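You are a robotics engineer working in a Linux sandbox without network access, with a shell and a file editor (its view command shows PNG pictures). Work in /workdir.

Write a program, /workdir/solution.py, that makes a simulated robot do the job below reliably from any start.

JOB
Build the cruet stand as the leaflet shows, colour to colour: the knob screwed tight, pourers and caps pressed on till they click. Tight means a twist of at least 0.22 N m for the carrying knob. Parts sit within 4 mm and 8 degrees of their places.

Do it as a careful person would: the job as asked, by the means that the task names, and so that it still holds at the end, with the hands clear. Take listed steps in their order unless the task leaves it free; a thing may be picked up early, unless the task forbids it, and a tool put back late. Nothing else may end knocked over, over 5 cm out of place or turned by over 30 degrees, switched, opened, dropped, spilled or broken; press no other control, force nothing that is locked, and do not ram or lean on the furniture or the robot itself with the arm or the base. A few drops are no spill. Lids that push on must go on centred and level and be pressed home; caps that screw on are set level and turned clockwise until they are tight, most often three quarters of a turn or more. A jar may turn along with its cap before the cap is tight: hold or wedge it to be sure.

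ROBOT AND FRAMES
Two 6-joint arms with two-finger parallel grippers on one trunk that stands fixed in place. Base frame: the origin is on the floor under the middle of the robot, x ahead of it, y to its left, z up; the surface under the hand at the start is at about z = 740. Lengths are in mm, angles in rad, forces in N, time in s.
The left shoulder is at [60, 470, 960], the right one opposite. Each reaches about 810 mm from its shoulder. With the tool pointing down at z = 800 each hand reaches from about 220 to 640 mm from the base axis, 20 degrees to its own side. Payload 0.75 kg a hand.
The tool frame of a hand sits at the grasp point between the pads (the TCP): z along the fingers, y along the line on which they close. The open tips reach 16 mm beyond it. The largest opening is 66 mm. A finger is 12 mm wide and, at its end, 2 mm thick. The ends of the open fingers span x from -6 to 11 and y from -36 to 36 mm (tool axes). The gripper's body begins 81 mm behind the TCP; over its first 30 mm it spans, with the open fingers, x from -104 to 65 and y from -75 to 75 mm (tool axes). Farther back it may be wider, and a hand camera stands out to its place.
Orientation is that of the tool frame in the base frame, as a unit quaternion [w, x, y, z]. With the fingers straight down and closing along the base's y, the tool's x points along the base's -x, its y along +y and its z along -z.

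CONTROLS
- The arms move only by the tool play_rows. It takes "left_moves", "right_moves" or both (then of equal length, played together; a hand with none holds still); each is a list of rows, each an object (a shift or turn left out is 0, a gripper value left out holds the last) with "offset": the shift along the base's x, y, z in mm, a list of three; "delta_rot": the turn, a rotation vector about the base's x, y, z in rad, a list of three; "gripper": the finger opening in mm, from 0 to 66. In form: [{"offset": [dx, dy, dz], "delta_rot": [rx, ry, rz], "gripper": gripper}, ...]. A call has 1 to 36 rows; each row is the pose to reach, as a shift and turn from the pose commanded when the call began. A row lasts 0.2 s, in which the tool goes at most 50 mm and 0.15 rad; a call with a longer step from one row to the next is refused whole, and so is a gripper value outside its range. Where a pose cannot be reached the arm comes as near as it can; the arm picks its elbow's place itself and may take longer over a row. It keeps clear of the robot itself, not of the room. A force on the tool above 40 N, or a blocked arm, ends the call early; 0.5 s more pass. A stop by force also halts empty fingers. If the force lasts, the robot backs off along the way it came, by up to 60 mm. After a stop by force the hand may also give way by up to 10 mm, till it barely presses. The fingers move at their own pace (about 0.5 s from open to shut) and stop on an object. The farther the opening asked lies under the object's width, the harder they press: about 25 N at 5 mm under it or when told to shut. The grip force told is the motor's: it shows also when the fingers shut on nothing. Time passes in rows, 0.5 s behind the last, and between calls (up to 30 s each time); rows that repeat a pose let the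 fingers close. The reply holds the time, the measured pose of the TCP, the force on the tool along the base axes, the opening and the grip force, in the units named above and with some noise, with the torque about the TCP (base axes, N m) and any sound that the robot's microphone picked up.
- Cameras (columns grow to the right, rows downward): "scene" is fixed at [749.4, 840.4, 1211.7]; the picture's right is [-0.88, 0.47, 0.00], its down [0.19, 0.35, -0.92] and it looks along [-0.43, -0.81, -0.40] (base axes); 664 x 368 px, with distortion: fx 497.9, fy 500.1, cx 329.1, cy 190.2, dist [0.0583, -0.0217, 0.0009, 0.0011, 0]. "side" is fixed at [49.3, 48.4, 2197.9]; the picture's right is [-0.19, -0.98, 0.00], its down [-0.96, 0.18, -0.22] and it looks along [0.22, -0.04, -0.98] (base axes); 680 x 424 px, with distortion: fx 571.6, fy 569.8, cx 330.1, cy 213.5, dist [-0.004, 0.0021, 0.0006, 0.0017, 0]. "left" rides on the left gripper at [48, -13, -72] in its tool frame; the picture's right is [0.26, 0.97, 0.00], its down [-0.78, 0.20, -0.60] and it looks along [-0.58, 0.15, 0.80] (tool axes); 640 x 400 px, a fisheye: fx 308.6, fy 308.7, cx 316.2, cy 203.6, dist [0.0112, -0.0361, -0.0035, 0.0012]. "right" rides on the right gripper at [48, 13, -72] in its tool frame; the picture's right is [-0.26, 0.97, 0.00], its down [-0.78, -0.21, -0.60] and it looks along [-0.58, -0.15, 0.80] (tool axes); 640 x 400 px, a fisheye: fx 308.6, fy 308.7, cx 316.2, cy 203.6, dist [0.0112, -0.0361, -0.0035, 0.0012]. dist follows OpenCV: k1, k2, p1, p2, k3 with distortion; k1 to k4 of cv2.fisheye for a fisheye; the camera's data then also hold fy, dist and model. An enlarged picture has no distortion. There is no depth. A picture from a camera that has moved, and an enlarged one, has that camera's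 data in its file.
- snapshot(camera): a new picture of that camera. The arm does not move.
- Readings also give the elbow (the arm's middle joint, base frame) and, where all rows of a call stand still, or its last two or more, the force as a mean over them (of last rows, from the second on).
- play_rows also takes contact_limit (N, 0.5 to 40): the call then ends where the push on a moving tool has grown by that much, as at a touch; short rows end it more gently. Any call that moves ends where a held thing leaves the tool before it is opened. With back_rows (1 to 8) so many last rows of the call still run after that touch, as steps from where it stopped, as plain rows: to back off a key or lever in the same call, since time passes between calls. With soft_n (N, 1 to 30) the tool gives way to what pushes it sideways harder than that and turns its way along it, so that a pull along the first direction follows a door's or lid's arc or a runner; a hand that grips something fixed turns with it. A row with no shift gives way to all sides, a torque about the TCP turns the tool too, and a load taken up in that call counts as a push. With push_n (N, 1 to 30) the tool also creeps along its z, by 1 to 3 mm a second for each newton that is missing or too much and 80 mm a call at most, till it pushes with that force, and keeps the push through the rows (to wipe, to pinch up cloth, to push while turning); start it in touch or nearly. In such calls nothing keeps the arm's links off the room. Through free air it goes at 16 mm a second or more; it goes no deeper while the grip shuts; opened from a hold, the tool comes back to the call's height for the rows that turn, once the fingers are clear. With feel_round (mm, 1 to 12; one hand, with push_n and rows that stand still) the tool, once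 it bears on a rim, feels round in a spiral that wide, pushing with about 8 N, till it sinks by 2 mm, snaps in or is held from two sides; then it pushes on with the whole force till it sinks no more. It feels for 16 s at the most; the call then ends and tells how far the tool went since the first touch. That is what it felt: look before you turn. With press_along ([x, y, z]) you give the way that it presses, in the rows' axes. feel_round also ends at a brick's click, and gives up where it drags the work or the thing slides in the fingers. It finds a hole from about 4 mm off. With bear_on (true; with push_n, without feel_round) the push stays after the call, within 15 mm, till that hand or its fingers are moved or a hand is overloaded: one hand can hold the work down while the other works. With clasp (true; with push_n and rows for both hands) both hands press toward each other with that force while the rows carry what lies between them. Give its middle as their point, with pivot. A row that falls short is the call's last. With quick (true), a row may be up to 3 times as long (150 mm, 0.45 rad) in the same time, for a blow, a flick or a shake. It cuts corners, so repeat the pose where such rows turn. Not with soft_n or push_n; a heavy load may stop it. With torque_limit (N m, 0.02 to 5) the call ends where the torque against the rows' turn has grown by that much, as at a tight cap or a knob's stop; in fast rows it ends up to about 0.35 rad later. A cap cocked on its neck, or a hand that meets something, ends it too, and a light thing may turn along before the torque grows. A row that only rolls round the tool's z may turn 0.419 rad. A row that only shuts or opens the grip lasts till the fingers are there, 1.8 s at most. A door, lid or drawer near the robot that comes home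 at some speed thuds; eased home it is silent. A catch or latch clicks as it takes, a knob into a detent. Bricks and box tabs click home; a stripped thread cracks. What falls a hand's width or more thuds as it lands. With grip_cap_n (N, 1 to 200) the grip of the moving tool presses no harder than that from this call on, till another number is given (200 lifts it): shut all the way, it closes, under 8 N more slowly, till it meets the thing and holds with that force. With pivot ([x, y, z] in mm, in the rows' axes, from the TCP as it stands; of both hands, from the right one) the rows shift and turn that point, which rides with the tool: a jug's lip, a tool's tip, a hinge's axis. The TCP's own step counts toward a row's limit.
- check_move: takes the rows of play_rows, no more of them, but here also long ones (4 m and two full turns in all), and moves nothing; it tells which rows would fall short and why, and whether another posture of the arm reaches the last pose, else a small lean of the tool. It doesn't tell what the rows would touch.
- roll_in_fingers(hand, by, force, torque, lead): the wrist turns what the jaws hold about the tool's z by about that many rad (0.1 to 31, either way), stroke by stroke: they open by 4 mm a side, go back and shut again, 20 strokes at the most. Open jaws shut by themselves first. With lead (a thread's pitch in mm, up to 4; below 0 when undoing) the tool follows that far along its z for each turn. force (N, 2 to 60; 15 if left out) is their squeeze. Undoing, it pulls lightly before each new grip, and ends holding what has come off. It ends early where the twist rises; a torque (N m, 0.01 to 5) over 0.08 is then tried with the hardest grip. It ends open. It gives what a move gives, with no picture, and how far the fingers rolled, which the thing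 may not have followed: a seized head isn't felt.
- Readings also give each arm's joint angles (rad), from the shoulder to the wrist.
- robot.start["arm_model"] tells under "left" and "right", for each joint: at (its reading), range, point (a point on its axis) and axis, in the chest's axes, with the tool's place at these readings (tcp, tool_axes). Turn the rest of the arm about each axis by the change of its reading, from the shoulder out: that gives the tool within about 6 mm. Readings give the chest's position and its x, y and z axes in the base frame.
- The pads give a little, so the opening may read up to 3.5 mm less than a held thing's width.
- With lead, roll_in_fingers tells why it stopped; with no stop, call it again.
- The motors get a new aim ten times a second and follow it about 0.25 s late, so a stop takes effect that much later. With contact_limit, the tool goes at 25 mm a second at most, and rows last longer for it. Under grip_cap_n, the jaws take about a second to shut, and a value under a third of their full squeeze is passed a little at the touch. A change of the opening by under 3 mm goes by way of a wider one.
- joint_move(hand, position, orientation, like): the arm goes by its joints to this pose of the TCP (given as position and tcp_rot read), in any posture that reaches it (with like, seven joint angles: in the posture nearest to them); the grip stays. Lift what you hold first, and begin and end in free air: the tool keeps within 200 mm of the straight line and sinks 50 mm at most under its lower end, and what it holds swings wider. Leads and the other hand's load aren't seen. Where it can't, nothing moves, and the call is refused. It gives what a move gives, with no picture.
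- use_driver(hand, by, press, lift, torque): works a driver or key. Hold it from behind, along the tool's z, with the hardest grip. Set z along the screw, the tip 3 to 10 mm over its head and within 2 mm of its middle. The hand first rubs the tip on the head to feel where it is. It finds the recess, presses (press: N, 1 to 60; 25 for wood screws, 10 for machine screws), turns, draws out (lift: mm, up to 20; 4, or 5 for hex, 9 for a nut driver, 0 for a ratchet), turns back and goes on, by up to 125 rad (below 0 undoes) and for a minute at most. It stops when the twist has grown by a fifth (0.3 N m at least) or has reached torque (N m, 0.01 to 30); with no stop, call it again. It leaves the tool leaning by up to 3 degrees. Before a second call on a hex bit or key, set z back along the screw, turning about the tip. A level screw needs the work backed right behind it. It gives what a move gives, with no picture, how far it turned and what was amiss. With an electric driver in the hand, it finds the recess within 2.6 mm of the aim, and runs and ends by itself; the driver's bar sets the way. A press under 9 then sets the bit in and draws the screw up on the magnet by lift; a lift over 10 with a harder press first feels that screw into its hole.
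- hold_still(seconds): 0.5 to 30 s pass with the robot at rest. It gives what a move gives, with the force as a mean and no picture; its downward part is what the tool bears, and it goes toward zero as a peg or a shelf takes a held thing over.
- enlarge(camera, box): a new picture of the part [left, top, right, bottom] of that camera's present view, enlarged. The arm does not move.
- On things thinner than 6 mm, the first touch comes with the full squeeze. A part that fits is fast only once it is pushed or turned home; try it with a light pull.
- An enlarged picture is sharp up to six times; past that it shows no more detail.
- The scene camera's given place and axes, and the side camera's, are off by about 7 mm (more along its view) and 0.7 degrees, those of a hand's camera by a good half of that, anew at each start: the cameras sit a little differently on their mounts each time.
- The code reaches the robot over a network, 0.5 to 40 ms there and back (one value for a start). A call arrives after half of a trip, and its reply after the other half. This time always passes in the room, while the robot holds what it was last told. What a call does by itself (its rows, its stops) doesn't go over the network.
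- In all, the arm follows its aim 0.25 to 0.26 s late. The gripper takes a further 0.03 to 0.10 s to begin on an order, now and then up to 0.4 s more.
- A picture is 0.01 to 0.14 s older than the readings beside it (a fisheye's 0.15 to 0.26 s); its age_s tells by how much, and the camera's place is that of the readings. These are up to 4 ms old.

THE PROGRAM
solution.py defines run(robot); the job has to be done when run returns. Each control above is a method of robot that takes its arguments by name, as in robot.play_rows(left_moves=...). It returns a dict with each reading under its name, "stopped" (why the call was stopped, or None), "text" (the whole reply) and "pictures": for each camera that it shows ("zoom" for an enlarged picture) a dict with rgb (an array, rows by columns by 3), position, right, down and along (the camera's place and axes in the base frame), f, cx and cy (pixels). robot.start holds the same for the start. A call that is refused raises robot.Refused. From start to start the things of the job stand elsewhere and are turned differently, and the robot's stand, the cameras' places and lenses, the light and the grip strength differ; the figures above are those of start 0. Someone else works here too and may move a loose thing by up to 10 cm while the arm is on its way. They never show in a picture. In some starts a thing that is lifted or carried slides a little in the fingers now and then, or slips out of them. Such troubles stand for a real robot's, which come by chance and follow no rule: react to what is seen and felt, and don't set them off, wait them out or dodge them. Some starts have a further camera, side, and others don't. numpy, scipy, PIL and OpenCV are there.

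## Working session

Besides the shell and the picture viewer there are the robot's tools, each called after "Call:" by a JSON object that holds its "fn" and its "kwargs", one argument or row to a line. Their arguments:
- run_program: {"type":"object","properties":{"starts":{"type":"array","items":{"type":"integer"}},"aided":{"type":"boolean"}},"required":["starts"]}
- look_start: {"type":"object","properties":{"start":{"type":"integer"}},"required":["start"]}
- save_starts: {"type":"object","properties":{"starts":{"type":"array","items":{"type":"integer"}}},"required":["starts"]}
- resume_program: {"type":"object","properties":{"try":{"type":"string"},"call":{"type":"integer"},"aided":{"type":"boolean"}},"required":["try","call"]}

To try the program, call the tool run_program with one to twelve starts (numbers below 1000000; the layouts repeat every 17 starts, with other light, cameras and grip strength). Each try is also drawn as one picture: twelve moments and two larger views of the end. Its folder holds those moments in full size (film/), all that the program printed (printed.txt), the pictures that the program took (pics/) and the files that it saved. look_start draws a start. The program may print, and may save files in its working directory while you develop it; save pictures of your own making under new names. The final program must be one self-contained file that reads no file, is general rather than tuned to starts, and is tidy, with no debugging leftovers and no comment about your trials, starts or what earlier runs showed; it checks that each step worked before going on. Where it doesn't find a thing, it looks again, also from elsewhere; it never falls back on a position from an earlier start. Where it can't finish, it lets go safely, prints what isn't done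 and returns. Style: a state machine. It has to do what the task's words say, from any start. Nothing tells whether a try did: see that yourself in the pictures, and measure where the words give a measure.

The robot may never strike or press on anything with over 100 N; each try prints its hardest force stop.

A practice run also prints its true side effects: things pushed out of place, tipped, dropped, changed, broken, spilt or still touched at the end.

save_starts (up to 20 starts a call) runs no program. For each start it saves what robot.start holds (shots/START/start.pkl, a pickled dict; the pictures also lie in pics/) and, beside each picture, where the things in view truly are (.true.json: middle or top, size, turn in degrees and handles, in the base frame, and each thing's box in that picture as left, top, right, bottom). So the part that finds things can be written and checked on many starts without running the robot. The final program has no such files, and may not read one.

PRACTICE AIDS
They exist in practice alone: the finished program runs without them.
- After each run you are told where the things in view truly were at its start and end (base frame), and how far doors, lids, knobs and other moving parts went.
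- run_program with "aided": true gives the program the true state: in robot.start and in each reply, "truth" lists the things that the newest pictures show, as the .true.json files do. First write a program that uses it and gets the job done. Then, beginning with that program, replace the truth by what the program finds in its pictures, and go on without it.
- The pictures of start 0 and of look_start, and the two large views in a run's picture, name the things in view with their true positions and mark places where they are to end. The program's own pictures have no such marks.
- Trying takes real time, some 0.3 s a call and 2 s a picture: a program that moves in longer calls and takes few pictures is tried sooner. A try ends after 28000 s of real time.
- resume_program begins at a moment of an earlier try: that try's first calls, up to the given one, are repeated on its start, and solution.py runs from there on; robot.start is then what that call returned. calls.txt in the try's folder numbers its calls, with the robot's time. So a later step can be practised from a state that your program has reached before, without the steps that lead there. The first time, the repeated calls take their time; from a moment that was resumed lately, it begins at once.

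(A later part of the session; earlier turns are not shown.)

```bash
cd /workdir; ls; ls runs | tail -8; df -h /workdir | tail -1; wc -l src/*.py
```

```text
__pycache__
dev
pics
runs
shots
solution.py
src
start0
030_start312
031_start302
031_start304
031_start308
032_start313
032_start314
032_start315
032_start316
/dev/vda        252G   31G   51G  38% /
   108 src/a_head.py
   147 src/b_arm.py
   257 src/b_shapes.py
    67 src/b_zparts.py
   197 src/c_view.py
   122 src/c_zfit.py
   220 src/d_rig.py
   240 src/e_find.py
   106 src/f_scene.py
   433 src/g_plan.py
   665 src/h_job.py
  2562 total
```

```bash
cd /workdir; cat src/h_job.py
```

```text
# --------------------------------------------------------------------------- the job

IN_HAND = np.array([4, 4, 6, 0.1, 0.1, 0.05])
LEVEL = np.array([4, 4, 6, 0.002, 0.002, 0.05])
STANDING, LYING = np.array([3, 3, 0.4, 0.002, 0.002, 0.05]), np.array([2, 2, 0.4, 0.05, 0.05, 0.05])
FIXED = np.array([2, 2, 0.01, 0.002, 0.002, 0.01])
PRESSED = ("pourer", "cap")
SEEN = 0.3  # the least match of a thing that is where it is thought to be
MOST_SETBACKS = 12  # for one part
PITCH, NEARLY_HOME = 1.25, 1.5  # of the thread
SEATED_TWIST, TIGHT_TWIST, AMPLE_TWIST = 0.2, 0.22, 0.34  # N m


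class State(Enum):
    SURVEY = auto()
    SEARCH = auto()
    CHOOSE = auto()
    LOOK = auto()
    REACH = auto()
    GRASP = auto()
    SET_DOWN = auto()
    CARRY = auto()
    ALIGN = auto()
    INSERT = auto()
    PRESS = auto()
    START_THREAD = auto()
    SCREW = auto()
    TIGHTEN = auto()
    RELEASE = auto()
    COME_BACK = auto()
    CHECK = auto()
    INSPECT = auto()
    RECOVER = auto()
    RECOVER_HOLD = auto()
    GIVE_UP = auto()
    END = auto()


class Lost(Setback):
    """A thing is not where it was thought to be."""

    def __init__(self, body):
        super().__init__(f"the {body} is not to be seen")
        self.body = body


class Job:
    """The state machine. Each state is a method of the same name that returns the next state."""

    def __init__(self, robot):
        self.rig = Rig(robot)
        self.state = State.SURVEY
        self.scene = self.planner = None
        self.steps = []
        self.step = self.part = None  # the step of the leaflet in hand, and its part
        self.move = None  # that step, or one that puts the part down in between
        self.arm = self.rig.arms[0]
        self.pick = self.place = None  # stances of the hand
        self.in_the_way = []  # what will have been built when a part that is moved early is needed
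        self.views = []
        self.trouble = self.interrupted = None  # the last setback, and the state that it broke off
        self.setbacks = self.searches = self.doubts = self.inspections = 0

    def run(self):
        while self.state is not State.END:
            DEV.state(self)  # DEV
            try:
                self.state = getattr(self, self.state.name.lower())()
            except Setback as trouble:
                print(f"Setback: {trouble}")
                DEV.log("SETBACK", trouble)  # DEV
                self.trouble, self.interrupted, self.state = trouble, self.state, State.RECOVER

    # ----- moving

    def joints(self, arm, tool):
        q = arm.ik(tool, lenient=True)
        if q is None:
            raise Blocked(f"the {arm.name} arm cannot reach that far")
        return q

    def travel(self, arm, tool, opening=None):
        """Go up, across and down; with a part in the fingers, the hold is checked after each of these."""
        q = self.joints(arm, tool)
        if norm(q - arm.q) > 0.03 or opening is not None and abs(opening - arm.opening) > 2:
            legs = self.planner.route(arm, q, max(arm.opening, opening or 0), self.planner.other_limbs(arm))
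            for stage in [[leg] for leg in legs if len(leg) > 1] if arm.held else [legs]:
                self.rig.glide(arm, stage, grip=opening)

    def park(self, arm):
        if norm(posture(arm, PARKED) - arm.q) > 0.1:
            self.travel(arm, arm.fk(posture(arm, PARKED)))

    def park_both(self):
        for arm in sorted(self.rig.arms, key=lambda arm: -arm.tool[2, 3]):
            self.park(arm)

    def go_alone(self, arm, tool, opening=None):
        """Travel; the other arm is parked first if it is in the way."""
        if not self.planner.crowded(arm, self.joints(arm, tool)):
            with suppress(Blocked):
                return self.travel(arm, tool, opening)
        self.park(self.rig.other(arm))
        return self.travel(arm, tool, opening)

    def lift(self, arm, rise):
        """Raise the hand by so much, or as far as the arm goes straight up."""
        self.rig.glide(arm, [self.planner.shaft(arm, arm.q, np.arange(5, rise + 1, 5))], GENTLE)

    def nearest_arm(self, point):
        return min(self.rig.arms, key=lambda arm: (bool(arm.held), norm(point - arm.shoulder)))

    def let_go(self):
        self.arm.held = None
        self.rig.relax(self.arm)
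        self.rig.set_fingers(max(self.pick.width, self.arm.opening) + RELEASE_OPENING, self.arm)

    def hold(self):
        """The hand's present stance in the frame of the part."""
        return Stance(0, self.arm, inverse(self.arm.grip), self.pick.width)

    def tool_for(self, height):
        """The tool pose that holds the part square to its place, this far above it."""
        goal, grip = self.move.goal, self.arm.grip
        rot = (self.place.tool @ grip)[:3, :3]
        rot = rot_between(rot[:, 2], goal[:3, 2]) @ rot
        if self.part.kind == "guard":
            rot = max((goal[:3, :3] @ rot_z(spin) for spin in QUARTERS), key=lambda r: r[:, 0] @ rot[:, 0])
        return frame(goal[:3, 3] + height * UP, rot) @ inverse(grip)

    def miss(self):
        """From the part's foot to its place."""
        return self.move.goal[:3, 3] - self.part.foot

    def height(self):
        return -self.miss()[2]

    def touch_force(self):
        """The upward force that tells a sinking hand that it has met something; friction makes up the rest."""
        return np.clip(self.arm.force[2], 3, 7) + 4

    def lower_to(self, height, most_lag=11, most_force=20):
        """Go down in short steps that also correct sideways. Tells whether the part got that low."""
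        aimed = self.height()
        while self.height() > height + 1 and self.height() - aimed < most_lag and self.arm.force[2] < most_force:
            step = min(3.5, self.height() - height + 1)
            self.rig.steer(self.arm, self.part.foot, np.r_[self.miss()[:2], -step])
            aimed -= step
            DEV.log("lower", height, "aimed", aimed, self.miss(), self.rig.reply[self.arm.name + "_force"])  # DEV
        return self.height() <= height + 1

    def close_on_part(self, tool):
        """Ease the open fingers down to this pose, or until they touch, and shut them without bearing down."""
        rig, arm = self.rig, self.arm
        rig.slide(arm, shifted(tool, 9 * UP))
        limit = self.touch_force()
        for _ in range(7):
            miss = apply(tool, PAD) - apply(arm.tool, PAD)
            DEV.log("grasp miss", miss)  # DEV
            if miss[2] > -0.7 or arm.force[2] > limit:
                break
            rig.steer(arm, apply(arm.tool, PAD), np.r_[miss[:2], max(miss[2], -4)])
        if arm.force[2] > limit - 2:
            rig.relax(arm)
        self.take_hold()

    def take_hold(self):
        arm, part = self.arm, self.part
        self.rig.set_fingers(0, arm)
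        DEV.log("closed", arm.opening, arm.grip_force, self.pick.width)  # DEV
        if abs(arm.opening + PAD_GIVE - self.pick.width) > 3.5:
            raise Setback(f"the fingers missed the {part}")
        arm.take(part)

    def feel_hold(self):
        """Take a part that has slipped to hang from where it is as wide as the fingers now stand apart."""
        arm, part = self.arm, self.part
        self.move, self.pick.width = self.step, round(arm.opening + PAD_GIVE)
        levels = np.arange(np.clip(apply(inverse(arm.grip), PAD)[2], 0, part.height), part.height + 1)
        widths = np.array([2 * norm(part.skin[abs(part.skin[:, 2] - level) < 3, :2]).max() for level in levels])
        misfits = abs(widths - self.pick.width)
        foot = apply(arm.tool, PAD) - np.median(levels[misfits < misfits.min() + 1]) * UP
        part.pose = frame(foot, upright(part)[:3, :3])
        arm.take(part)
        DEV.log("felt", arm.opening, apply(inverse(arm.grip), PAD))  # DEV

    def stroke(self, tool):
        """The parts of a clockwise stroke round the rod before and after this tool pose."""
        space = self.planner.space([self.part], self.planner.other_limbs(self.arm))
        back, forth = self.planner.sweep(Stance(0, self.arm, tool, self.pick.width), self.step.goal[:3, 3], space)
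        if not back + forth:
            raise Blocked("the hand has no room to turn the knob")
        return back, forth

    def hold_afresh(self, stroke, index):
        """Open the fingers, swing them round the knob to this posture of a stroke, and shut them."""
        arm, now = self.arm, norm(stroke - self.arm.q).argmin()
        if arm.held:
            arm.held = None
            self.rig.set_fingers(self.pick.width + STROKE_OPENING, arm)
        self.rig.glide(arm, [stroke[now:index + 1] or stroke[index:now + 1][::-1]])
        self.part.pose = self.step.goal
        self.take_hold()

    # ----- looking

    def fit_part(self, spreads, views, starts, rare_starts=()):
        """Fit the part, and what else is named, from several poses. Returns the cameras' shifts."""
        part, screens = self.part, self.scene.others(*spreads)
        before = {body: body.pose for body in spreads if body is not part}
        logged = [body.pose for body in spreads]  # DEV

        def adjust(reach=7):
            for body, pose in before.items():
                body.pose = pose
            return fit(spreads, views, screens, reach, 0.6)

        adjust(4)
        improve(part, starts, adjust, 0.75, 0.05)
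        improve(part, rare_starts, adjust, 0.5, 0.05)
        shifts = adjust(4)
        DEV.look(None, views, list(spreads), screens, shifts, logged)  # DEV
        return shifts

    def expect(self, body, match):
        if match < SEEN - 0.03 * min(self.searches, 3):
            raise Lost(body)

    def both_views(self):
        """Close-ups of the part and the mouth of its place, by the working hand and by the other."""
        arm, part = self.arm, self.part
        mouth = self.step.goal[:3, 3] + min(self.step.entry, self.height() + part.height) * UP
        size = {"cruet": 75, "guard": 85, "column": 55}.get(part.kind, 38)
        middle = (part.foot + mouth) / 2
        return [self.rig.close_up(arm, (middle + part.middle) / 2, min(size, 55)),
                self.rig.close_up(self.rig.other(arm), middle, size)]

    def fit_at_place(self, views, starts, rare_starts):
        """Fit the part and what bears it, in the terms of the first view's arm."""
        part, base = self.part, self.step.base
        spreads = {part: LEVEL if part.kind == "washer" else IN_HAND, base: FIXED}
        if part.kind in ("washer", "knob"):
            spreads[self.scene.part("collar")] = FIXED
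        shifts = self.fit_part(spreads, views, starts, rare_starts)
        for body in spreads:
            body.pose = shifted(body.pose, -shifts[0])

    def measure(self):
        """Find how the part sits in the fingers, and where its place is."""
        arm, part = self.arm, self.part
        views = self.both_views()
        slid = [shifted(part.pose, rise * UP) for rise in (0, -7, 5, -14, -22, -32)]
        swung = [turned(pose, rot_of(angle * arm.tool[:3, 1]), apply(arm.tool, PAD))
                 for angle in (0.3, -0.3, 0.6, -0.6, 0.9, -0.9, 1.2, -1.2) for pose in slid]
        self.fit_at_place(views, slid[:3], slid[3:] + swung)
        if part.match < SEEN:
            raise Setback(f"the {part} cannot be made out in the fingers")
        arm.grip = inverse(arm.tool) @ part.pose

    def follow_stand(self):
        for step in self.steps:
            if step.begun:
                step.part.pose = step.goal

    def watch(self, hover, strokes=()):
        """Bring the other hand's camera to where it sees the place past this tool pose, and look at the stand."""
        rig, planner, arm, stand = self.rig, self.planner, self.arm, self.scene.stand
        watcher, mouth = rig.other(arm), self.step.goal[:3, 3] + self.step.entry * UP
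        own_sight, goal = unit(mouth - (hover @ arm.mount)[:3, 3]), self.joints(arm, hover)
        lane = np.vstack([*planner.route(arm, goal, arm.opening, []), *strokes])[::3]
        probes = mouth + np.vstack([ring(6, z, 6) for z in (0, 13, 20)])
        stance = planner.viewpoint(watcher, mouth, probes, (190, 240, 300),
                                   lambda sight: 0.2 + norm(cross(sight, own_sight)),
                                   planner.limbs(arm, arm.q) + planner.limbs(arm, goal), lane)
        DEV.log("watch", DEV.desc(stance))  # DEV
        self.travel(watcher, stance.tool, OPEN)
        view = rig.close_up(watcher, stand.foot + 50 * UP, 115)
        seen = stand.at(stand.pose)
        fit({seen: UPRIGHT}, [view], self.scene.others(stand), 6, 0.1)
        DEV.look("stand", [view], [seen], self.scene.others(stand), None, [stand.pose])  # DEV
        self.expect(stand, seen.match)
        stand.pose = upright(seen)
        self.follow_stand()

    def look_round(self, arm, go):
        """Wide views of the arm's half of the table; go(q) takes the arm to each posture."""
        views = []
        for row in SURVEY:
            with suppress(Blocked):
                go(posture(arm, row))
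                views.append(self.rig.picture(arm, WIDE_BOX))
        go(posture(arm, PARKED))
        return views

    def look_closer(self, centre):
        """Wide views into the corners round a place."""
        views = []
        for spot in np.r_[centre[:2], TABLE_Z] + ring(125, 15, 5) @ rot_z(self.searches):
            arm = self.nearest_arm(spot)
            with suppress(Blocked):
                self.park(self.rig.other(arm))
                stance = self.planner.viewpoint(arm, spot, spot + ring(25, 0, 8), (300, 360), lambda sight: -sight[2])
                self.travel(arm, stance.tool, OPEN)
                views.append(self.rig.picture(arm, WIDE_BOX))
        return views

    # ----- states

    def survey(self):
        """Look at the whole table, work out the arms' errors from that, and find everything."""
        rig, views = self.rig, []
        for arm in rig.arms:
            rig.swing(arm, posture(arm, PARKED))
        for arm in rig.arms:
            views += self.look_round(arm, lambda q: rig.swing(arm, q))
        points = calibrate(rig.arms, views)
        for arm in rig.arms:
            arm.gain = TABLE_COLOUR / Evidence([v for v in views if v.arm is arm]).table_colour()
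        self.scene = Scene(views, points)
        DEV.survey(self, views, points)  # DEV
        self.planner = Planner(rig, self.scene)
        self.steps = leaflet_steps(self.scene)
        return State.CHOOSE

    def search(self):
        """Look the table over again, and find what has moved or is missing."""
        rig, scene, views = self.rig, self.scene, []
        self.park_both()
        for arm in rig.arms:
            if not arm.held:
                views += self.look_round(arm, lambda q: self.travel(arm, arm.fk(q), OPEN))
        for body in (self.part, scene.stand) if self.searches else ():
            if body and body.pose is not None:
                views += self.look_closer(body.middle)
        self.searches += 1
        evidence = Evidence(views)
< truncated lines 337-363 >
...sing[0])
        return State.COME_BACK if self.step.begun else State.LOOK

    def look(self):
        """Look at the part from near by."""
        part, arm = self.part, self.nearest_arm(self.part.middle)
        probes = apply(part.pose, part.skin[::1 + len(part.skin) // 20])
        stance = self.planner.viewpoint(arm, part.middle, probes, (220, 280, 340),
                                        lambda sight: 1 - abs(abs(sight @ part.axis) - 0.75))
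        self.go_alone(arm, stance.tool, OPEN)
        self.views = [self.rig.close_up(arm, part.middle, part.radius + 25)]
        starts = look_alikes(part) if part.kind == "cruet" and part.axis[2] < 0.5 else [part.pose]
        self.fit_part({part: STANDING if part.axis[2] > 0.9999 else LYING}, self.views, starts)
        self.expect(part, part.match)
        if part.kind == "cap":
            pose = right_way_round(part, self.views[0], self.scene.others(part) + self.scene.trays)
            if pose is None:
                raise Setback(f"the ends of the {part} cannot be told apart from here")
            part.pose = pose
        return State.REACH

    def reach(self):
        """Plan the grip, bring the hand over the part and look at it once more."""
        part = self.part
        self.pick, self.move = self.planner.transfer(self.step, self.in_the_way)
        self.arm = arm = self.pick.arm
        DEV.log("pick", DEV.desc(self.pick), self.move is self.step)  # DEV
        self.go_alone(arm, shifted(self.pick.tool, 28 * UP), self.pick.width + PICK_OPENING)
        pads = apply(inverse(part.pose) @ self.pick.tool, PAD)
        self.views.append(self.rig.close_up(arm, part.middle, part.radius + 15))
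        shifts = self.fit_part({part: LOOSE / 4}, self.views, [part.pose])
        self.expect(part, part.view_matches[-1])
        part.pose = shifted(part.pose, -shifts[-1])
        self.pick.tool = shifted(self.pick.tool, apply(part.pose, pads) - apply(self.pick.tool, PAD))
        return State.GRASP

    def grasp(self):
        """Take the part; one that lies flat is pinched with the fingertips on the table."""
        self.rig.heard.clear()
        self.close_on_part(shifted(self.pick.tool, -(FLOOR_GAP + 1.2) * self.scene.lies_flat(self.part) * UP))
        self.lift(self.arm, 25)
        return State.CARRY if self.move is self.step else State.SET_DOWN

    def set_down(self):
        """Put the part down where it can be picked up better."""
        self.place = self.planner.picking(self.part, self.move.goal, self.hold(), self.planner.space())
        if self.move is self.step or not self.place:
            self.place, self.move = self.planner.putting_down(self.part, self.hold())
        self.go_alone(self.arm, self.tool_for(36))
        self.rig.slide(self.arm, self.tool_for(22))
        self.lower_to(-12, 8, self.touch_force())
        return State.RELEASE

    def carry(self):
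        """Bring the part over its place."""
        step = self.step
        self.move, self.place = step, self.planner.placing(step, self.hold(), self.planner.space())
        DEV.log("place", DEV.desc(self.place))  # DEV
        if not self.place:
            raise Awry(f"the {self.part} cannot be put on as it is held")
        self.watch(self.tool_for(step.entry + 12))
        self.travel(self.arm, self.tool_for(step.entry + 26))
        return State.ALIGN

    def align(self):
        """Square the part up over its place."""
        arm, step = self.arm, self.step
        grip = arm.grip
        self.measure()
        self.expect(step.base, step.base.match)
        if norm(arm.grip[:3, 3] - grip[:3, 3]) > 6 or angle_between(arm.grip[:3, 2], grip[:3, 2]) > 0.15:
            self.setbacks += 0.25
            return State.CARRY if self.setbacks < MOST_SETBACKS else State.GIVE_UP
        self.rig.slide(arm, self.tool_for(step.entry + 16))
        self.lower_to(step.entry + 9)
        self.measure()
        return State.INSERT

    def insert(self):
        """Lower the part into its place. Where it catches, look, lift it a little and try again."""
        step, kind = self.step, self.part.kind
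        last = {"pourer": State.PRESS, "cap": State.PRESS, "knob": State.START_THREAD}.get(kind, State.RELEASE)
        gates = [step.entry] + [NECK_TOP - step.spot[2, 3]] * (kind == "guard")
        for gate in gates:
            if self.height() > gate + 12:
                self.rig.slide(self.arm, self.tool_for(gate + 9))
            for attempt in itertools.count(1):
                self.lower_to(gate - 7)
                self.measure()
                DEV.log("gate", gate, attempt, self.miss())  # DEV
                if self.height() < gate - 3.5 and norm(self.miss()[:2]) < 3.5:
                    break
                if attempt == 4:
                    raise (Awry if kind == "cap" else Setback)(f"the {self.part} does not go in")
                self.lift(self.arm, gate + 10 - self.height())
                self.rig.slide(self.arm, self.tool_for(gate + 13))
        if last is State.RELEASE:
            drop = self.place.lift
            if self.height() > drop + 12:
                self.rig.slide(self.arm, self.tool_for(drop + 5))
            self.lower_to(drop if drop > 2 else -1, 14)
        return last

    def press(self):
        """Press until the part clicks, a little harder at each new attempt."""
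        rig, arm = self.rig, self.arm
        if not arm.held:
            rig.heard.clear()
            self.close_on_part(shifted(self.place.tool, -self.miss()))
        for force in np.arange(5, 12 + 3 * min(self.setbacks, 2), 3):
            if not rig.clicked():
                rig.slide(arm, self.tool_for(max(0, self.height() - 2)), wrench=push(force))
                DEV.log("press", force, self.miss(), rig.reply[arm.name + "_force"])  # DEV
        return State.RELEASE

    def start_thread(self):
        """Set the knob on the thread and, bearing on it lightly, give it one stroke."""
        self.lower_to(0, 8)
        self.step.begun = True
        back, forth = self.stroke(self.tool_for(self.height()))
        self.rig.glide(self.arm, [back[::-1]], wrench=push(2))
        self.rig.glide(self.arm, [back + forth], wrench=push(3), torque_limit=SEATED_TWIST)
        return State.RELEASE

    def screw(self):
        """Turn the knob clockwise, stroke by stroke, until it resists near the end of its thread."""
        rig, arm, height = self.rig, self.arm, self.height()
        back, forth = self.stroke(self.place.tool)
        rig.slide(arm, self.place.tool)
        lead = len(back + forth) * SWEEP_STEP / (2 * np.pi) * PITCH
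        for left in np.arange(max(height, 0), -2, -lead):
            self.hold_afresh(back + forth, 0)
            try:
                rig.glide(arm, [back + forth], torque_limit=SEATED_TWIST)
            except Resisted:
                if left < NEARLY_HOME:
                    return State.TIGHTEN
            DEV.log("stroke", len(back + forth) * 4, self.miss(), rig.reply[arm.name + "_moment"][2])  # DEV
        if height < NEARLY_HOME:
            return State.TIGHTEN
        self.hold_afresh(back + forth, len(back))
        return State.RELEASE

    def tighten(self):
        """One hand may slip before the knob is tight, so both twist it, until they feel that it is."""
        rig, opening = self.rig, self.pick.width + STROKE_OPENING
        self.let_go()
        self.park_both()
        strokes = self.planner.twisting(self.step)
        for arm, stroke in strokes.items():
            DEV.log("twister", DEV.desc(Stance(0, arm, arm.fk(stroke[0]))))  # DEV
            self.travel(arm, shifted(arm.fk(stroke[0]), 60 * UP), opening)
            rig.slide(arm, arm.fk(stroke[0]))
        backward = {arm: stroke[::-1] for arm, stroke in strokes.items()}
        idle, loaded, twist = [rig.twist(strokes)], [], 0
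        while len(loaded) < 3 and twist < AMPLE_TWIST:
            idle.append(-rig.twist(backward))
            try:
                rig.set_fingers(0, *strokes)
                loaded.append(rig.twist(strokes))
            finally:
                rig.set_fingers(opening, *strokes)
            twist = max(loaded) - max(idle)
            DEV.log("twists", twist, np.round(idle, 2).tolist(), np.round(loaded, 2).tolist())  # DEV
        self.park_both()
        if twist < TIGHT_TWIST:
            raise Setback("the knob is not tight yet")
        print(f"The knob has taken a twist of {twist:.2f} N m.")
        self.step.fastened = True
        return State.COME_BACK

    def release(self):
        self.let_go()
        self.part.pose = self.move.goal
        self.lift(self.arm, 30)
        if self.move is not self.step:
            return State.CHOOSE
        self.step.begun = True
        if self.part.kind != "knob":
            self.step.fastened = self.part.kind not in PRESSED or self.rig.clicked()
        return State.CHECK if self.step.fastened else State.COME_BACK

    def come_back(self):
        """Bring a hand over a part that is on its place, to fasten it or to look at it again."""
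        step, planner = self.step, self.planner
        self.setbacks += 1
        if self.setbacks > MOST_SETBACKS:
            return State.GIVE_UP
        plan = planner.screwing if self.part.kind == "knob" else planner.pressing
        self.follow_stand()
        stance = plan(step)
        self.move, self.arm, strokes = step, stance.arm, []
        if self.part.kind == "knob":
            strokes = sum(planner.sweep(stance, step.goal[:3, 3], planner.space([self.part])), [])
        self.watch(shifted(stance.tool, 28 * UP), strokes)
        self.pick = self.place = plan(step, [self.arm])
        DEV.log("back", DEV.desc(self.place))  # DEV
        self.travel(self.arm, shifted(self.place.tool, 28 * UP), self.pick.width + STROKE_OPENING)
        return State.CHECK

    def check(self):
        """See that the part sits in its place."""
        part, step = self.part, self.step
        stuck = [shifted(step.goal, rise * UP) for rise in np.arange(0, min(step.entry, 45) + 1, 6)]
        before = step.goal[:3, 3]
        self.fit_at_place(self.both_views(), stuck[:2], stuck[2:])
        self.place.tool = shifted(self.place.tool, step.goal[:3, 3] - before)
        DEV.log("checked", self.miss(), np.degrees(angle_between(part.axis, UP)))  # DEV
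        self.expect(part, part.match)
        off, most_height = part.middle - part.at(step.goal).middle, 3.2 if step.fastened else step.entry - 3.5
        if norm(off[:2]) > 3.2 or abs(off[2]) > most_height or angle_between(part.axis, UP) > 0.12:
            raise Setback(f"the {part} does not sit in its place")
        if not step.fastened:
            return State.SCREW if part.kind == "knob" else State.PRESS
        print(f"The {part} is in its place.")
        step.done, self.setbacks, self.searches, self.doubts = True, 0, 0, 0
        self.planner.shunned.clear()
        self.follow_stand()
        return State.CHOOSE

    def inspect(self):
        """With the hands clear, look the finished stand over from both sides."""
        rig, planner, stand = self.rig, self.planner, self.scene.stand
        topmost = [step for step in self.steps if step.part.kind in ("knob", "pourer", "cap")]
        probes, focus = np.array([step.part.middle for step in topmost]), stand.foot + 120 * UP
        for arm in (self.arm, rig.other(self.arm)):
            stance = planner.viewpoint(arm, focus, probes, (270, 330), lambda sight: 1, planner.other_limbs(arm))
            self.travel(arm, stance.tool, OPEN)
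        views = [rig.close_up(arm, focus, 120) for arm in rig.arms]
        logged = [body.pose for body in [stand] + [step.part for step in topmost]]  # DEV
        spreads = {stand: FIXED, **{step.part: IN_HAND for step in topmost}}
        fit(spreads, views, self.scene.others(*spreads), 4, 0.6)
        DEV.look("inspect", views, list(spreads), self.scene.others(*spreads), None, logged)  # DEV
        self.inspections += 1
        for step in topmost if self.inspections < 3 else ():
            step.done = step.part.match > SEEN and norm(step.goal[:3, 3] - step.part.foot) < 3.5
        self.follow_stand()
        return State.END if all(step.done for step in topmost) else State.CHOOSE

    def recover(self):
        """Get clear, and decide where to take the work up again."""
        arm, part, step = self.arm, self.part, self.step
        self.setbacks += 1
        if self.setbacks > MOST_SETBACKS:
            return State.GIVE_UP
        if not self.steps:
            return State.SURVEY
        self.planner.shun_last_sight()
        if self.interrupted is State.GRASP or self.interrupted is State.REACH and isinstance(self.trouble, Blocked):
            self.planner.failed_grips.append(self.pick.tool)
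        if arm.held:
            return State.RECOVER_HOLD
        lost = self.trouble.body if isinstance(self.trouble, Lost) else None
        if arm.grip_force > 5:
            self.let_go()
        if step and step.begun and not step.done and lost is not self.scene.stand:
            self.doubts += 1
            holds_fast = part.kind == "knob" or step.fastened and part.kind in PRESSED
            if self.doubts < 2 or holds_fast and not lost:
                return State.CHOOSE
            step.begun, step.fastened, self.doubts = False, False, 0
        return State.SEARCH if lost or int(self.setbacks) % 3 == 0 else State.CHOOSE

    def recover_hold(self):
        """Decide what to do with the part that the hand had when something went wrong."""
        arm, part = self.arm, self.part
        if self.step.begun or self.rig.clicked():
            return State.RELEASE
        if arm.opening < 3:
            self.let_go()
            part.pose = frame(np.r_[part.foot[:2], TABLE_Z])
            return State.SEARCH
        if arm.slipped:
            self.feel_hold()
        elif self.interrupted is State.SET_DOWN and isinstance(self.trouble, Stopped) and norm(self.miss()) < 60:
            return State.RELEASE
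        self.lift(arm, 25)
        if isinstance(self.trouble, Lost):
            return State.SEARCH
        well_held = any(abs(self.pick.width - width) < 3 for _, width in GRIPS[part.kind])
        if well_held and not self.in_the_way and not isinstance(self.trouble, Awry) and int(self.setbacks) % 3:
            return State.CARRY
        return State.SET_DOWN

    def give_up(self):
        """Put down what is held, take the hands away and say what is left."""
        if self.arm.slipped:
            self.feel_hold()
        if self.arm.held:
            with suppress(Setback):
                self.set_down()
            with suppress(Setback):
                self.let_go()
        if self.steps:
            with suppress(Setback):
                self.park_both()
        left = ", ".join(str(step.part) for step in self.steps if not step.done) or "the last look"
        print(f"Not done: {left if self.steps else 'the whole job'} ({self.trouble}).")
        return State.END


def run(robot):
    Job(robot).run()
```

```bash
cd /workdir; sed -n 333,368p src/h_job.py; cat src/d_rig.py; cat src/b_zparts.py
```

```text
            if body and body.pose is not None:
                views += self.look_closer(body.middle)
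        self.searches += 1
        evidence = Evidence(views)
        if not self.arm.held:
            scene.find_trays(evidence)
        if scene.stand.pose is None or not scene.confirm(scene.stand, evidence):
            for step in self.steps:
                if step.begun:
                    step.part.pose = None
            scene.find([scene.stand], evidence)
            if scene.stand.pose is None:
                raise Lost(scene.stand)
        self.follow_stand()
        loose = [step.part for step in self.steps if not step.begun and step.part is not self.arm.held]
        scene.find([part for part in loose if part.pose is None or not scene.confirm(part, evidence)], evidence)
        DEV.survey(self, views, None)  # DEV
        return State.CARRY if self.arm.held else State.CHOOSE

    def choose(self):
        """Take up the next step; but first fetch out what the built stand would shut in."""
        waiting = [step for step in self.steps if not step.done]
        if not waiting:
            return State.INSPECT
        if self.scene.stand.pose is None:
            raise Lost(self.scene.stand)
        self.step, self.in_the_way = self.planner.next_step(self.steps, self.setbacks // 2)
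        self.part = self.step.part
        missing = [step.part for step in waiting if step.part.pose is None]
        if self.part in missing or missing and len(waiting) == len(self.steps) and not self.searches:
            raise Lost(missing[0])
        return State.COME_BACK if self.step.begun else State.LOOK

    def look(self):
        """Look at the part from near by."""
        part, arm = self.part, self.nearest_arm(self.part.middle)
# --------------------------------------------------------------------------- the robot

ROWS_PER_CALL = 36
# Paces: the tool's shift, the tool's turn and any joint's turn in one row.
FASTEST, BRISK, GENTLE = (47.0, 0.14, 0.25), (44.0, 0.132, 0.22), (12.0, 0.1, 0.15)
MOST_LAG = 0.4  # of a joint behind its aim
STEERING_GAIN = 0.7
WIDE_BOX = [120, 0, 510, 290]
WEIGHTS = {"cruet": 1.6}  # N


class Setback(Exception):
    """Something did not go as planned."""


class Blocked(Setback):
    """There is no room for a move; nothing has moved."""


class Awry(Setback):
    """The part is held in a way that won't do."""


class Stopped(Setback):
    """A move has ended early."""


class Resisted(Stopped):
    """A turn has met the twist that it was to stop at."""


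def ease(length):
    """Shares of a way that is so many full rows long, with a soft start and end."""
    middles = np.arange(int(min(length + 3, 2 + 2 * length))) + 0.5
    speeds = np.minimum(2, np.minimum(middles, middles[::-1]))
    return speeds.cumsum() / speeds.sum()


def pose_change(before, after):
    return after[:3, 3] - before[:3, 3], vector_of(after[:3, :3] @ before[:3, :3].T)


def rows_between(linkage, before, after, pace):
    """How many rows the step between two postures takes at this pace."""
    shift, turn = pose_change(linkage.fk(before), linkage.fk(after))
    return max(np.divide([norm(shift), norm(turn), abs(after - before).max()], pace))


def push(down=0.0, twist=0.0):
    """The wrench of a downward force in N and a counter-clockwise twist in N m."""
    return np.array([0, 0, -down, 0, 0, 1000 * twist])


class Rig:
    """The robot's calls, put in terms of joint aims and base-frame points."""

    def __init__(self, robot):
        self.robot = robot
        self.arms = [Arm(name, robot.start) for name in ("left", "right")]
        self.heard = []
        self.still = True

    def other(self, arm):
        return self.arms[arm is self.arms[0]]

    def call(self, control, **arguments):
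        try:
            reply = getattr(self.robot, control)(**arguments)
        except self.robot.Refused as refusal:
            raise Blocked(f"a move was refused: {refusal}") from refusal
        for arm in self.arms:
            arm.read(reply)
            if arm.held:
                arm.held.pose = arm.tool @ arm.grip
        self.heard += re.findall("snap|pop|crack", str(reply.get("heard", "")))
        self.still = control == "hold_still"
        self.reply = reply  # DEV
        return reply

    def clicked(self):
        return self.heard[-1:] == ["snap"]

    def send(self, aims, grip=None, **options):
        """Play one call of rows; aims gives a list of joint aims for each arm that is to move."""
        for arm, own in aims.items():
            changes = [pose_change(arm.told.fk(arm.aim), arm.told.fk(aim)) for aim in own]
            moves = [{"offset": shift.tolist(), "delta_rot": turn.tolist()} for shift, turn in changes]
            if grip is not None:
                moves[0]["gripper"] = float(min(grip, OPEN))
            options[arm.name + "_moves"] = moves
        reply = self.call("play_rows", **options)
        for arm, own in aims.items():
            arm.aim = own[-1]
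            DEV.motion(arm, len(own))  # DEV
        lag = max(abs(arm.q - arm.aim).max() for arm in aims)
        if reply["stopped"] or "now the measured one" in reply["text"] or lag > MOST_LAG:
            self.renew_aims()
            raise (Resisted if "torque grew" in reply["text"] else Stopped)(reply["stopped"] or "an arm fell short")
        self.check_holds()

    def check_holds(self):
        for arm in self.arms:
            if arm.slipped:
                raise Setback(f"the {arm.held} has slipped")

    def play(self, arm, aims, grip=None, **options):
        """Play a row for each joint aim, or several where the step to it is long."""
        rows = [arm.aim]
        for aim in aims:
            steps = np.array([rows[-1], aim])
            while max(rows_between(arm.told, *pair, FASTEST) for pair in zip(steps, steps[1:])) > 1:
                steps = np.linspace(rows[-1], aim, len(steps) + 1)
            rows += list(steps[1:])
        for batch in np.array_split(rows[1:], 1 + (len(rows) - 2) // ROWS_PER_CALL):
            self.send({arm: batch}, grip, **options)

    def renew_aims(self):
        """After a stop the arms' aims are unknown; tell both to stay where they are, within their ranges."""
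        for arm in self.arms:
            arm.aim, arm.way = arm.q, np.zeros(6)
            with suppress(Blocked):
                self.swing(arm, arm.q.clip(JOINT_LOW - SLACK, JOINT_HIGH + SLACK))

    def swing(self, arm, q):
        """Go by the joints, through free air; this also sets the aim afresh."""
        aim = q - arm.sag(q)
        pose = arm.told.fk(aim)
        self.call("joint_move", hand=arm.name, position=pose[:3, 3].tolist(),
                  orientation=np.roll(Rotation.from_matrix(pose[:3, :3]).as_quat(), 1).tolist(),
                  like=np.insert(aim * arm.signs, 2, 0.0).tolist())
        arm.aim, arm.way = aim, np.zeros(6)

    def glide(self, arm, legs, pace=BRISK, wrench=None, **options):
        """Follow lists of joint angles, making up for sag and friction."""
        if wrench is None:
            wrench = push(-WEIGHTS.get(arm.held and arm.held.kind, 0.0))
        aims, last = [], arm.q
        for leg in legs:
            path = np.array([last, *leg])
            rows = np.cumsum([0] + [rows_between(arm, *pair, pace) + 1e-6 for pair in zip(path, path[1:])])
            for share in ease(rows[-1]) if rows[-1] > 0.02 else []:
                q = np.array([np.interp(share * rows[-1], rows, joint) for joint in path.T])
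                aims.append(arm.aim_for(last, q) + arm.strain(q, wrench))
                last = q
        DEV.asked = last, wrench, None  # DEV
        self.play(arm, aims or [arm.aim], **options)

    def twist(self, strokes):
        """The arms go through their strokes together. Returns the upright twist that they then feel at their pads."""
        aims = {arm: [arm.aim_for(*pair) for pair in zip([arm.q, *stroke], [*stroke, stroke[-1]])]
                for arm, stroke in strokes.items()}
        self.send(aims)
        DEV.log("twist", *[(k, self.reply[k]) for k in self.reply if "moment" in k or "force" in k or "opening" in k])  # DEV
        return sum(arm.moment[2] + cross(arm.force, arm.tool[:3, :3] @ PAD)[2] / 1000 for arm in strokes)

    def slide(self, arm, tool, pace=GENTLE, **options):
        """Take the tool along a straight line."""
        begin = arm.tool
        shift, turn = pose_change(begin, tool)
        leg = [arm.ik(frame(begin[:3, 3] + share * shift, rot_of(share * turn) @ begin[:3, :3]), lenient=True)
               for share in np.linspace(0, 1, 2 + int(norm(shift) / 5))[1:]]
        if any(q is None for q in leg):
            raise Setback(f"the {arm.name} arm cannot reach that far")
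        self.glide(arm, [leg], pace, **options)

    def steer(self, arm, point, shift):
        """Shift a point of the tool a little; the wrist, which has least friction, corrects sideways."""
        jacobian = arm.jacobian(arm.q, point)
        fine = np.r_[shift[:2] / max(1, norm(shift[:2]) / 3), 0, 0, 0, 0]
        weighted = jacobian * np.array([1, 1, 0.15, 20, 20, 5])[:, None]
        reluctance = np.diag(np.repeat([500.0, 5.0], 3) ** 2)
        step = STEERING_GAIN * np.linalg.solve(weighted.T @ weighted + reluctance, weighted.T @ fine)
        rest = np.r_[shift[:2] - fine[:2], min(shift[2] - jacobian[2] @ step, -0.3), 0, 0, 0]
        step += np.linalg.solve(jacobian, rest)
        DEV.asked = arm.q + step, shift, point  # DEV
        self.play(arm, [arm.aim + step + arm.take_up_play(step)] * 2)

    def relax(self, arm):
        """Stay in place without pressing."""
        arm.way = np.zeros(6)
        self.play(arm, [arm.q - arm.sag(arm.q)] * 2)

    def set_fingers(self, opening, *arms):
        self.send({arm: [arm.aim] * 2 for arm in arms}, opening)

    def picture(self, arm, box):
        if not self.still:
            self.call("hold_still", seconds=0.5)
            self.check_holds()
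        reply = self.robot.enlarge(camera=arm.name, box=[float(v) for v in box])
        view, other = View(arm, reply["pictures"]["zoom"]), self.other(arm)
        view.other_hand = [Body(finger_blocks(round(other.opening)) + palm_blocks(other.side), other.tool)]
        return view

    def close_up(self, arm, centre, radius):
        """An enlarged picture of a ball in the base frame."""
        local = apply(inverse(arm.tool @ arm.mount), centre)
        rim = local + ring(radius, 0, 16) @ rot_between(UP, unit(local)).T
        pixels = fisheye_pixels(arm.lens, rim)
        size = np.array(arm.lens["rgb"].shape[1::-1])
        low = np.clip(pixels.min(0), 0, size - 40)
        return self.picture(arm, np.r_[low, np.clip(pixels.max(0), low + 40, size)])


# Poses of the left hand (x, y, z, heading, lean, roll); the right hand takes their mirror images.
PARKED = (300, 420, 1030, 0, 0, 0)
SURVEY = [(470, 380, 1040, 0.1, 0.1, -0.2), (460, 170, 1000, 1.2, 0.6, 0.4),
          (520, 260, 1000, 1.3, 0.8, -0.2), (300, 50, 1020, 0.7, 0.6, 0.0),
          (230, 230, 1050, 0.8, 0.5, 0.8), (250, -20, 1040, -0.9, 0.6, -0.4),
          (500, -10, 1050, -1.1, 0.7, 0.9), (520, 120, 1070, -1.4, 0.6, 0.9),
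          (590, 390, 1010, -0.9, 0.0, 1.2), (560, 380, 1010, -1.7, 0.0, 0.2),
          (550, 380, 1060, -1.6, -0.3, 0.0), (360, 390, 1010, -1.9, -0.3, -0.2),
          (360, 390, 1040, -0.6, 0.4, 0.3), (370, 400, 1000, -1.8, 0.1, -1.0)]


def posture(arm, row):
    x, y, z, heading, lean, roll = np.multiply(row, [1, arm.side] * 3)
    return arm.told.ik(frame([x, y, z], tool_rot(heading, lean) @ rot_z(roll))) - arm.offsets


# --------------------------------------------------------------------------- the parts

COLOURS = ("green", "yellow", "red", "blue")  # the seats, counter-clockwise from the stand's x
LIQUIDS = {"green": "olive", "yellow": "yellow", "red": "red", "blue": "yellow"}
SEAT_SPOTS = dict(zip(COLOURS, [(60, 0), (0, 60), (-60, 0), (0, -60)]))
DECK_Z, SEAT_Z, NECK_TOP, ROD_TOP = 18.0, 18.3, 143.3, 166.0
TRAY_HEIGHT = 8.0


def tube(inner, outer, foot, top):
    return [(inner, foot), (outer, foot), (outer, top), (inner, top)]


@lru_cache(maxsize=None)
def pieces_of(kind, colour=None):
    """The solids of a part. Its origin is the middle of its foot, its axis z."""
    if kind == "stand":
        deck = [(0, 0), (94.9, 0), (94.9, 16), (93.3, DECK_Z), (0, DECK_Z)]
        rod = [(0, DECK_Z), (3.9, DECK_Z), (3.9, ROD_TOP - 1.2), (2.9, ROD_TOP), (0, ROD_TOP)]
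        seat = [(0, DECK_Z), (28.3, DECK_Z), (28.3, 30), (26.3, 30), (25.1, 28.3), (25.1, SEAT_Z),
                (0, SEAT_Z)]
        return [Lathe(deck, "slate"), Lathe(rod, "steel"),
                *[Lathe(seat, name, spot) for name, spot in SEAT_SPOTS.items()]]
    if kind == "cruet":
        glass = [(0, 0), (22, 0), (23.9, 2), (23.9, 82), (11.9, 102), (11.9, 125), (8.5, 125),
                 (8.5, 102), (0, 102)]
        return [Lathe(glass, "glass", weight=0.7), Lathe(tube(0, 21, 5.4, 69), None, weight=0.05),
                Lathe(tube(23.9, 24.1, 19, 69), colour), Lathe(tube(0, 20.9, 62, 79.4), LIQUIDS[colour])]
    if kind == "guard":
        spoke = Block.box((9, 42), (-4.5, 4.5), (0, 3.2))
        return [Lathe(tube(4.8, 10.4, 0, 16), "steel"),
                *[Lathe(tube(13.6, 18.9, 0, 4), "steel", spot) for spot in SEAT_SPOTS.values()],
                *[Block(spoke.corners @ rot_z(k * np.pi / 2), "steel") for k in range(4)]]
    if kind == "pourer":
        plug = [(0, 0), (6.6, 0), (8.2, 2), (8.2, 16), (13.4, 16), (13.4, 27), (12, 29), (0, 29)]
        spout = [(0, 29), (3.4, 29), (3.4, 54.5), (2.4, 56), (0, 56)]
        return [Lathe(plug, colour), Lathe(spout, "steel")]
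    if kind == "knob":
        return [Lathe([(0, 0), (10.9, 0), (10.9, 22), (7.9, 26), (7.9, 40), (16.9, 47.5),
                       (16.9, 64), (12.9, 68), (0, 68)], "walnut")]
    if kind == "cap":
        return [Lathe([(3.7, 0), (6.9, 0), (6.9, 17), (6.2, 18), (0, 18), (0, 12), (3.7, 12)], colour)]
    if kind == "tray":
        cups = [Lathe(tube(0, 11.7, 8, 25), None, (-55, y), 0.3) for y in (-90, -30, 30, 90)]
        pegs = [Lathe(tube(0, 3.5, 8, 15), None, (-115, y), 0.3) for y in (-90, -30, 30, 90)]
        posts = [Lathe(tube(0, 3.5, 8, 18), None, (-105, y), 0.3) for y in (0, -70)]
        return [Block.box((-150, 150), (-130, 130), (0, TRAY_HEIGHT)),
                *(cups + pegs if colour == "grey" else posts)]
    if kind == "washer":
        return [Lathe(tube(4.5, 11.85, 0, 2), "yellow")]
    return [Lathe(tube(4.9, 9.9, 0, 103) if kind == "column" else tube(5.1, 12.9, 0, 12), "beech")]


class Part(Body):
    """A thing on the table, as the program believes it to be."""

    def __init__(self, kind, colour=None, pose=None):
        super().__init__(pieces_of(kind, colour), pose)
        self.kind, self.colour = kind, colour

    def __str__(self):
        return f"{self.colour} {self.kind}" if self.colour else self.kind

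    def at(self, pose):
        return Part(self.kind, self.colour, pose)
```

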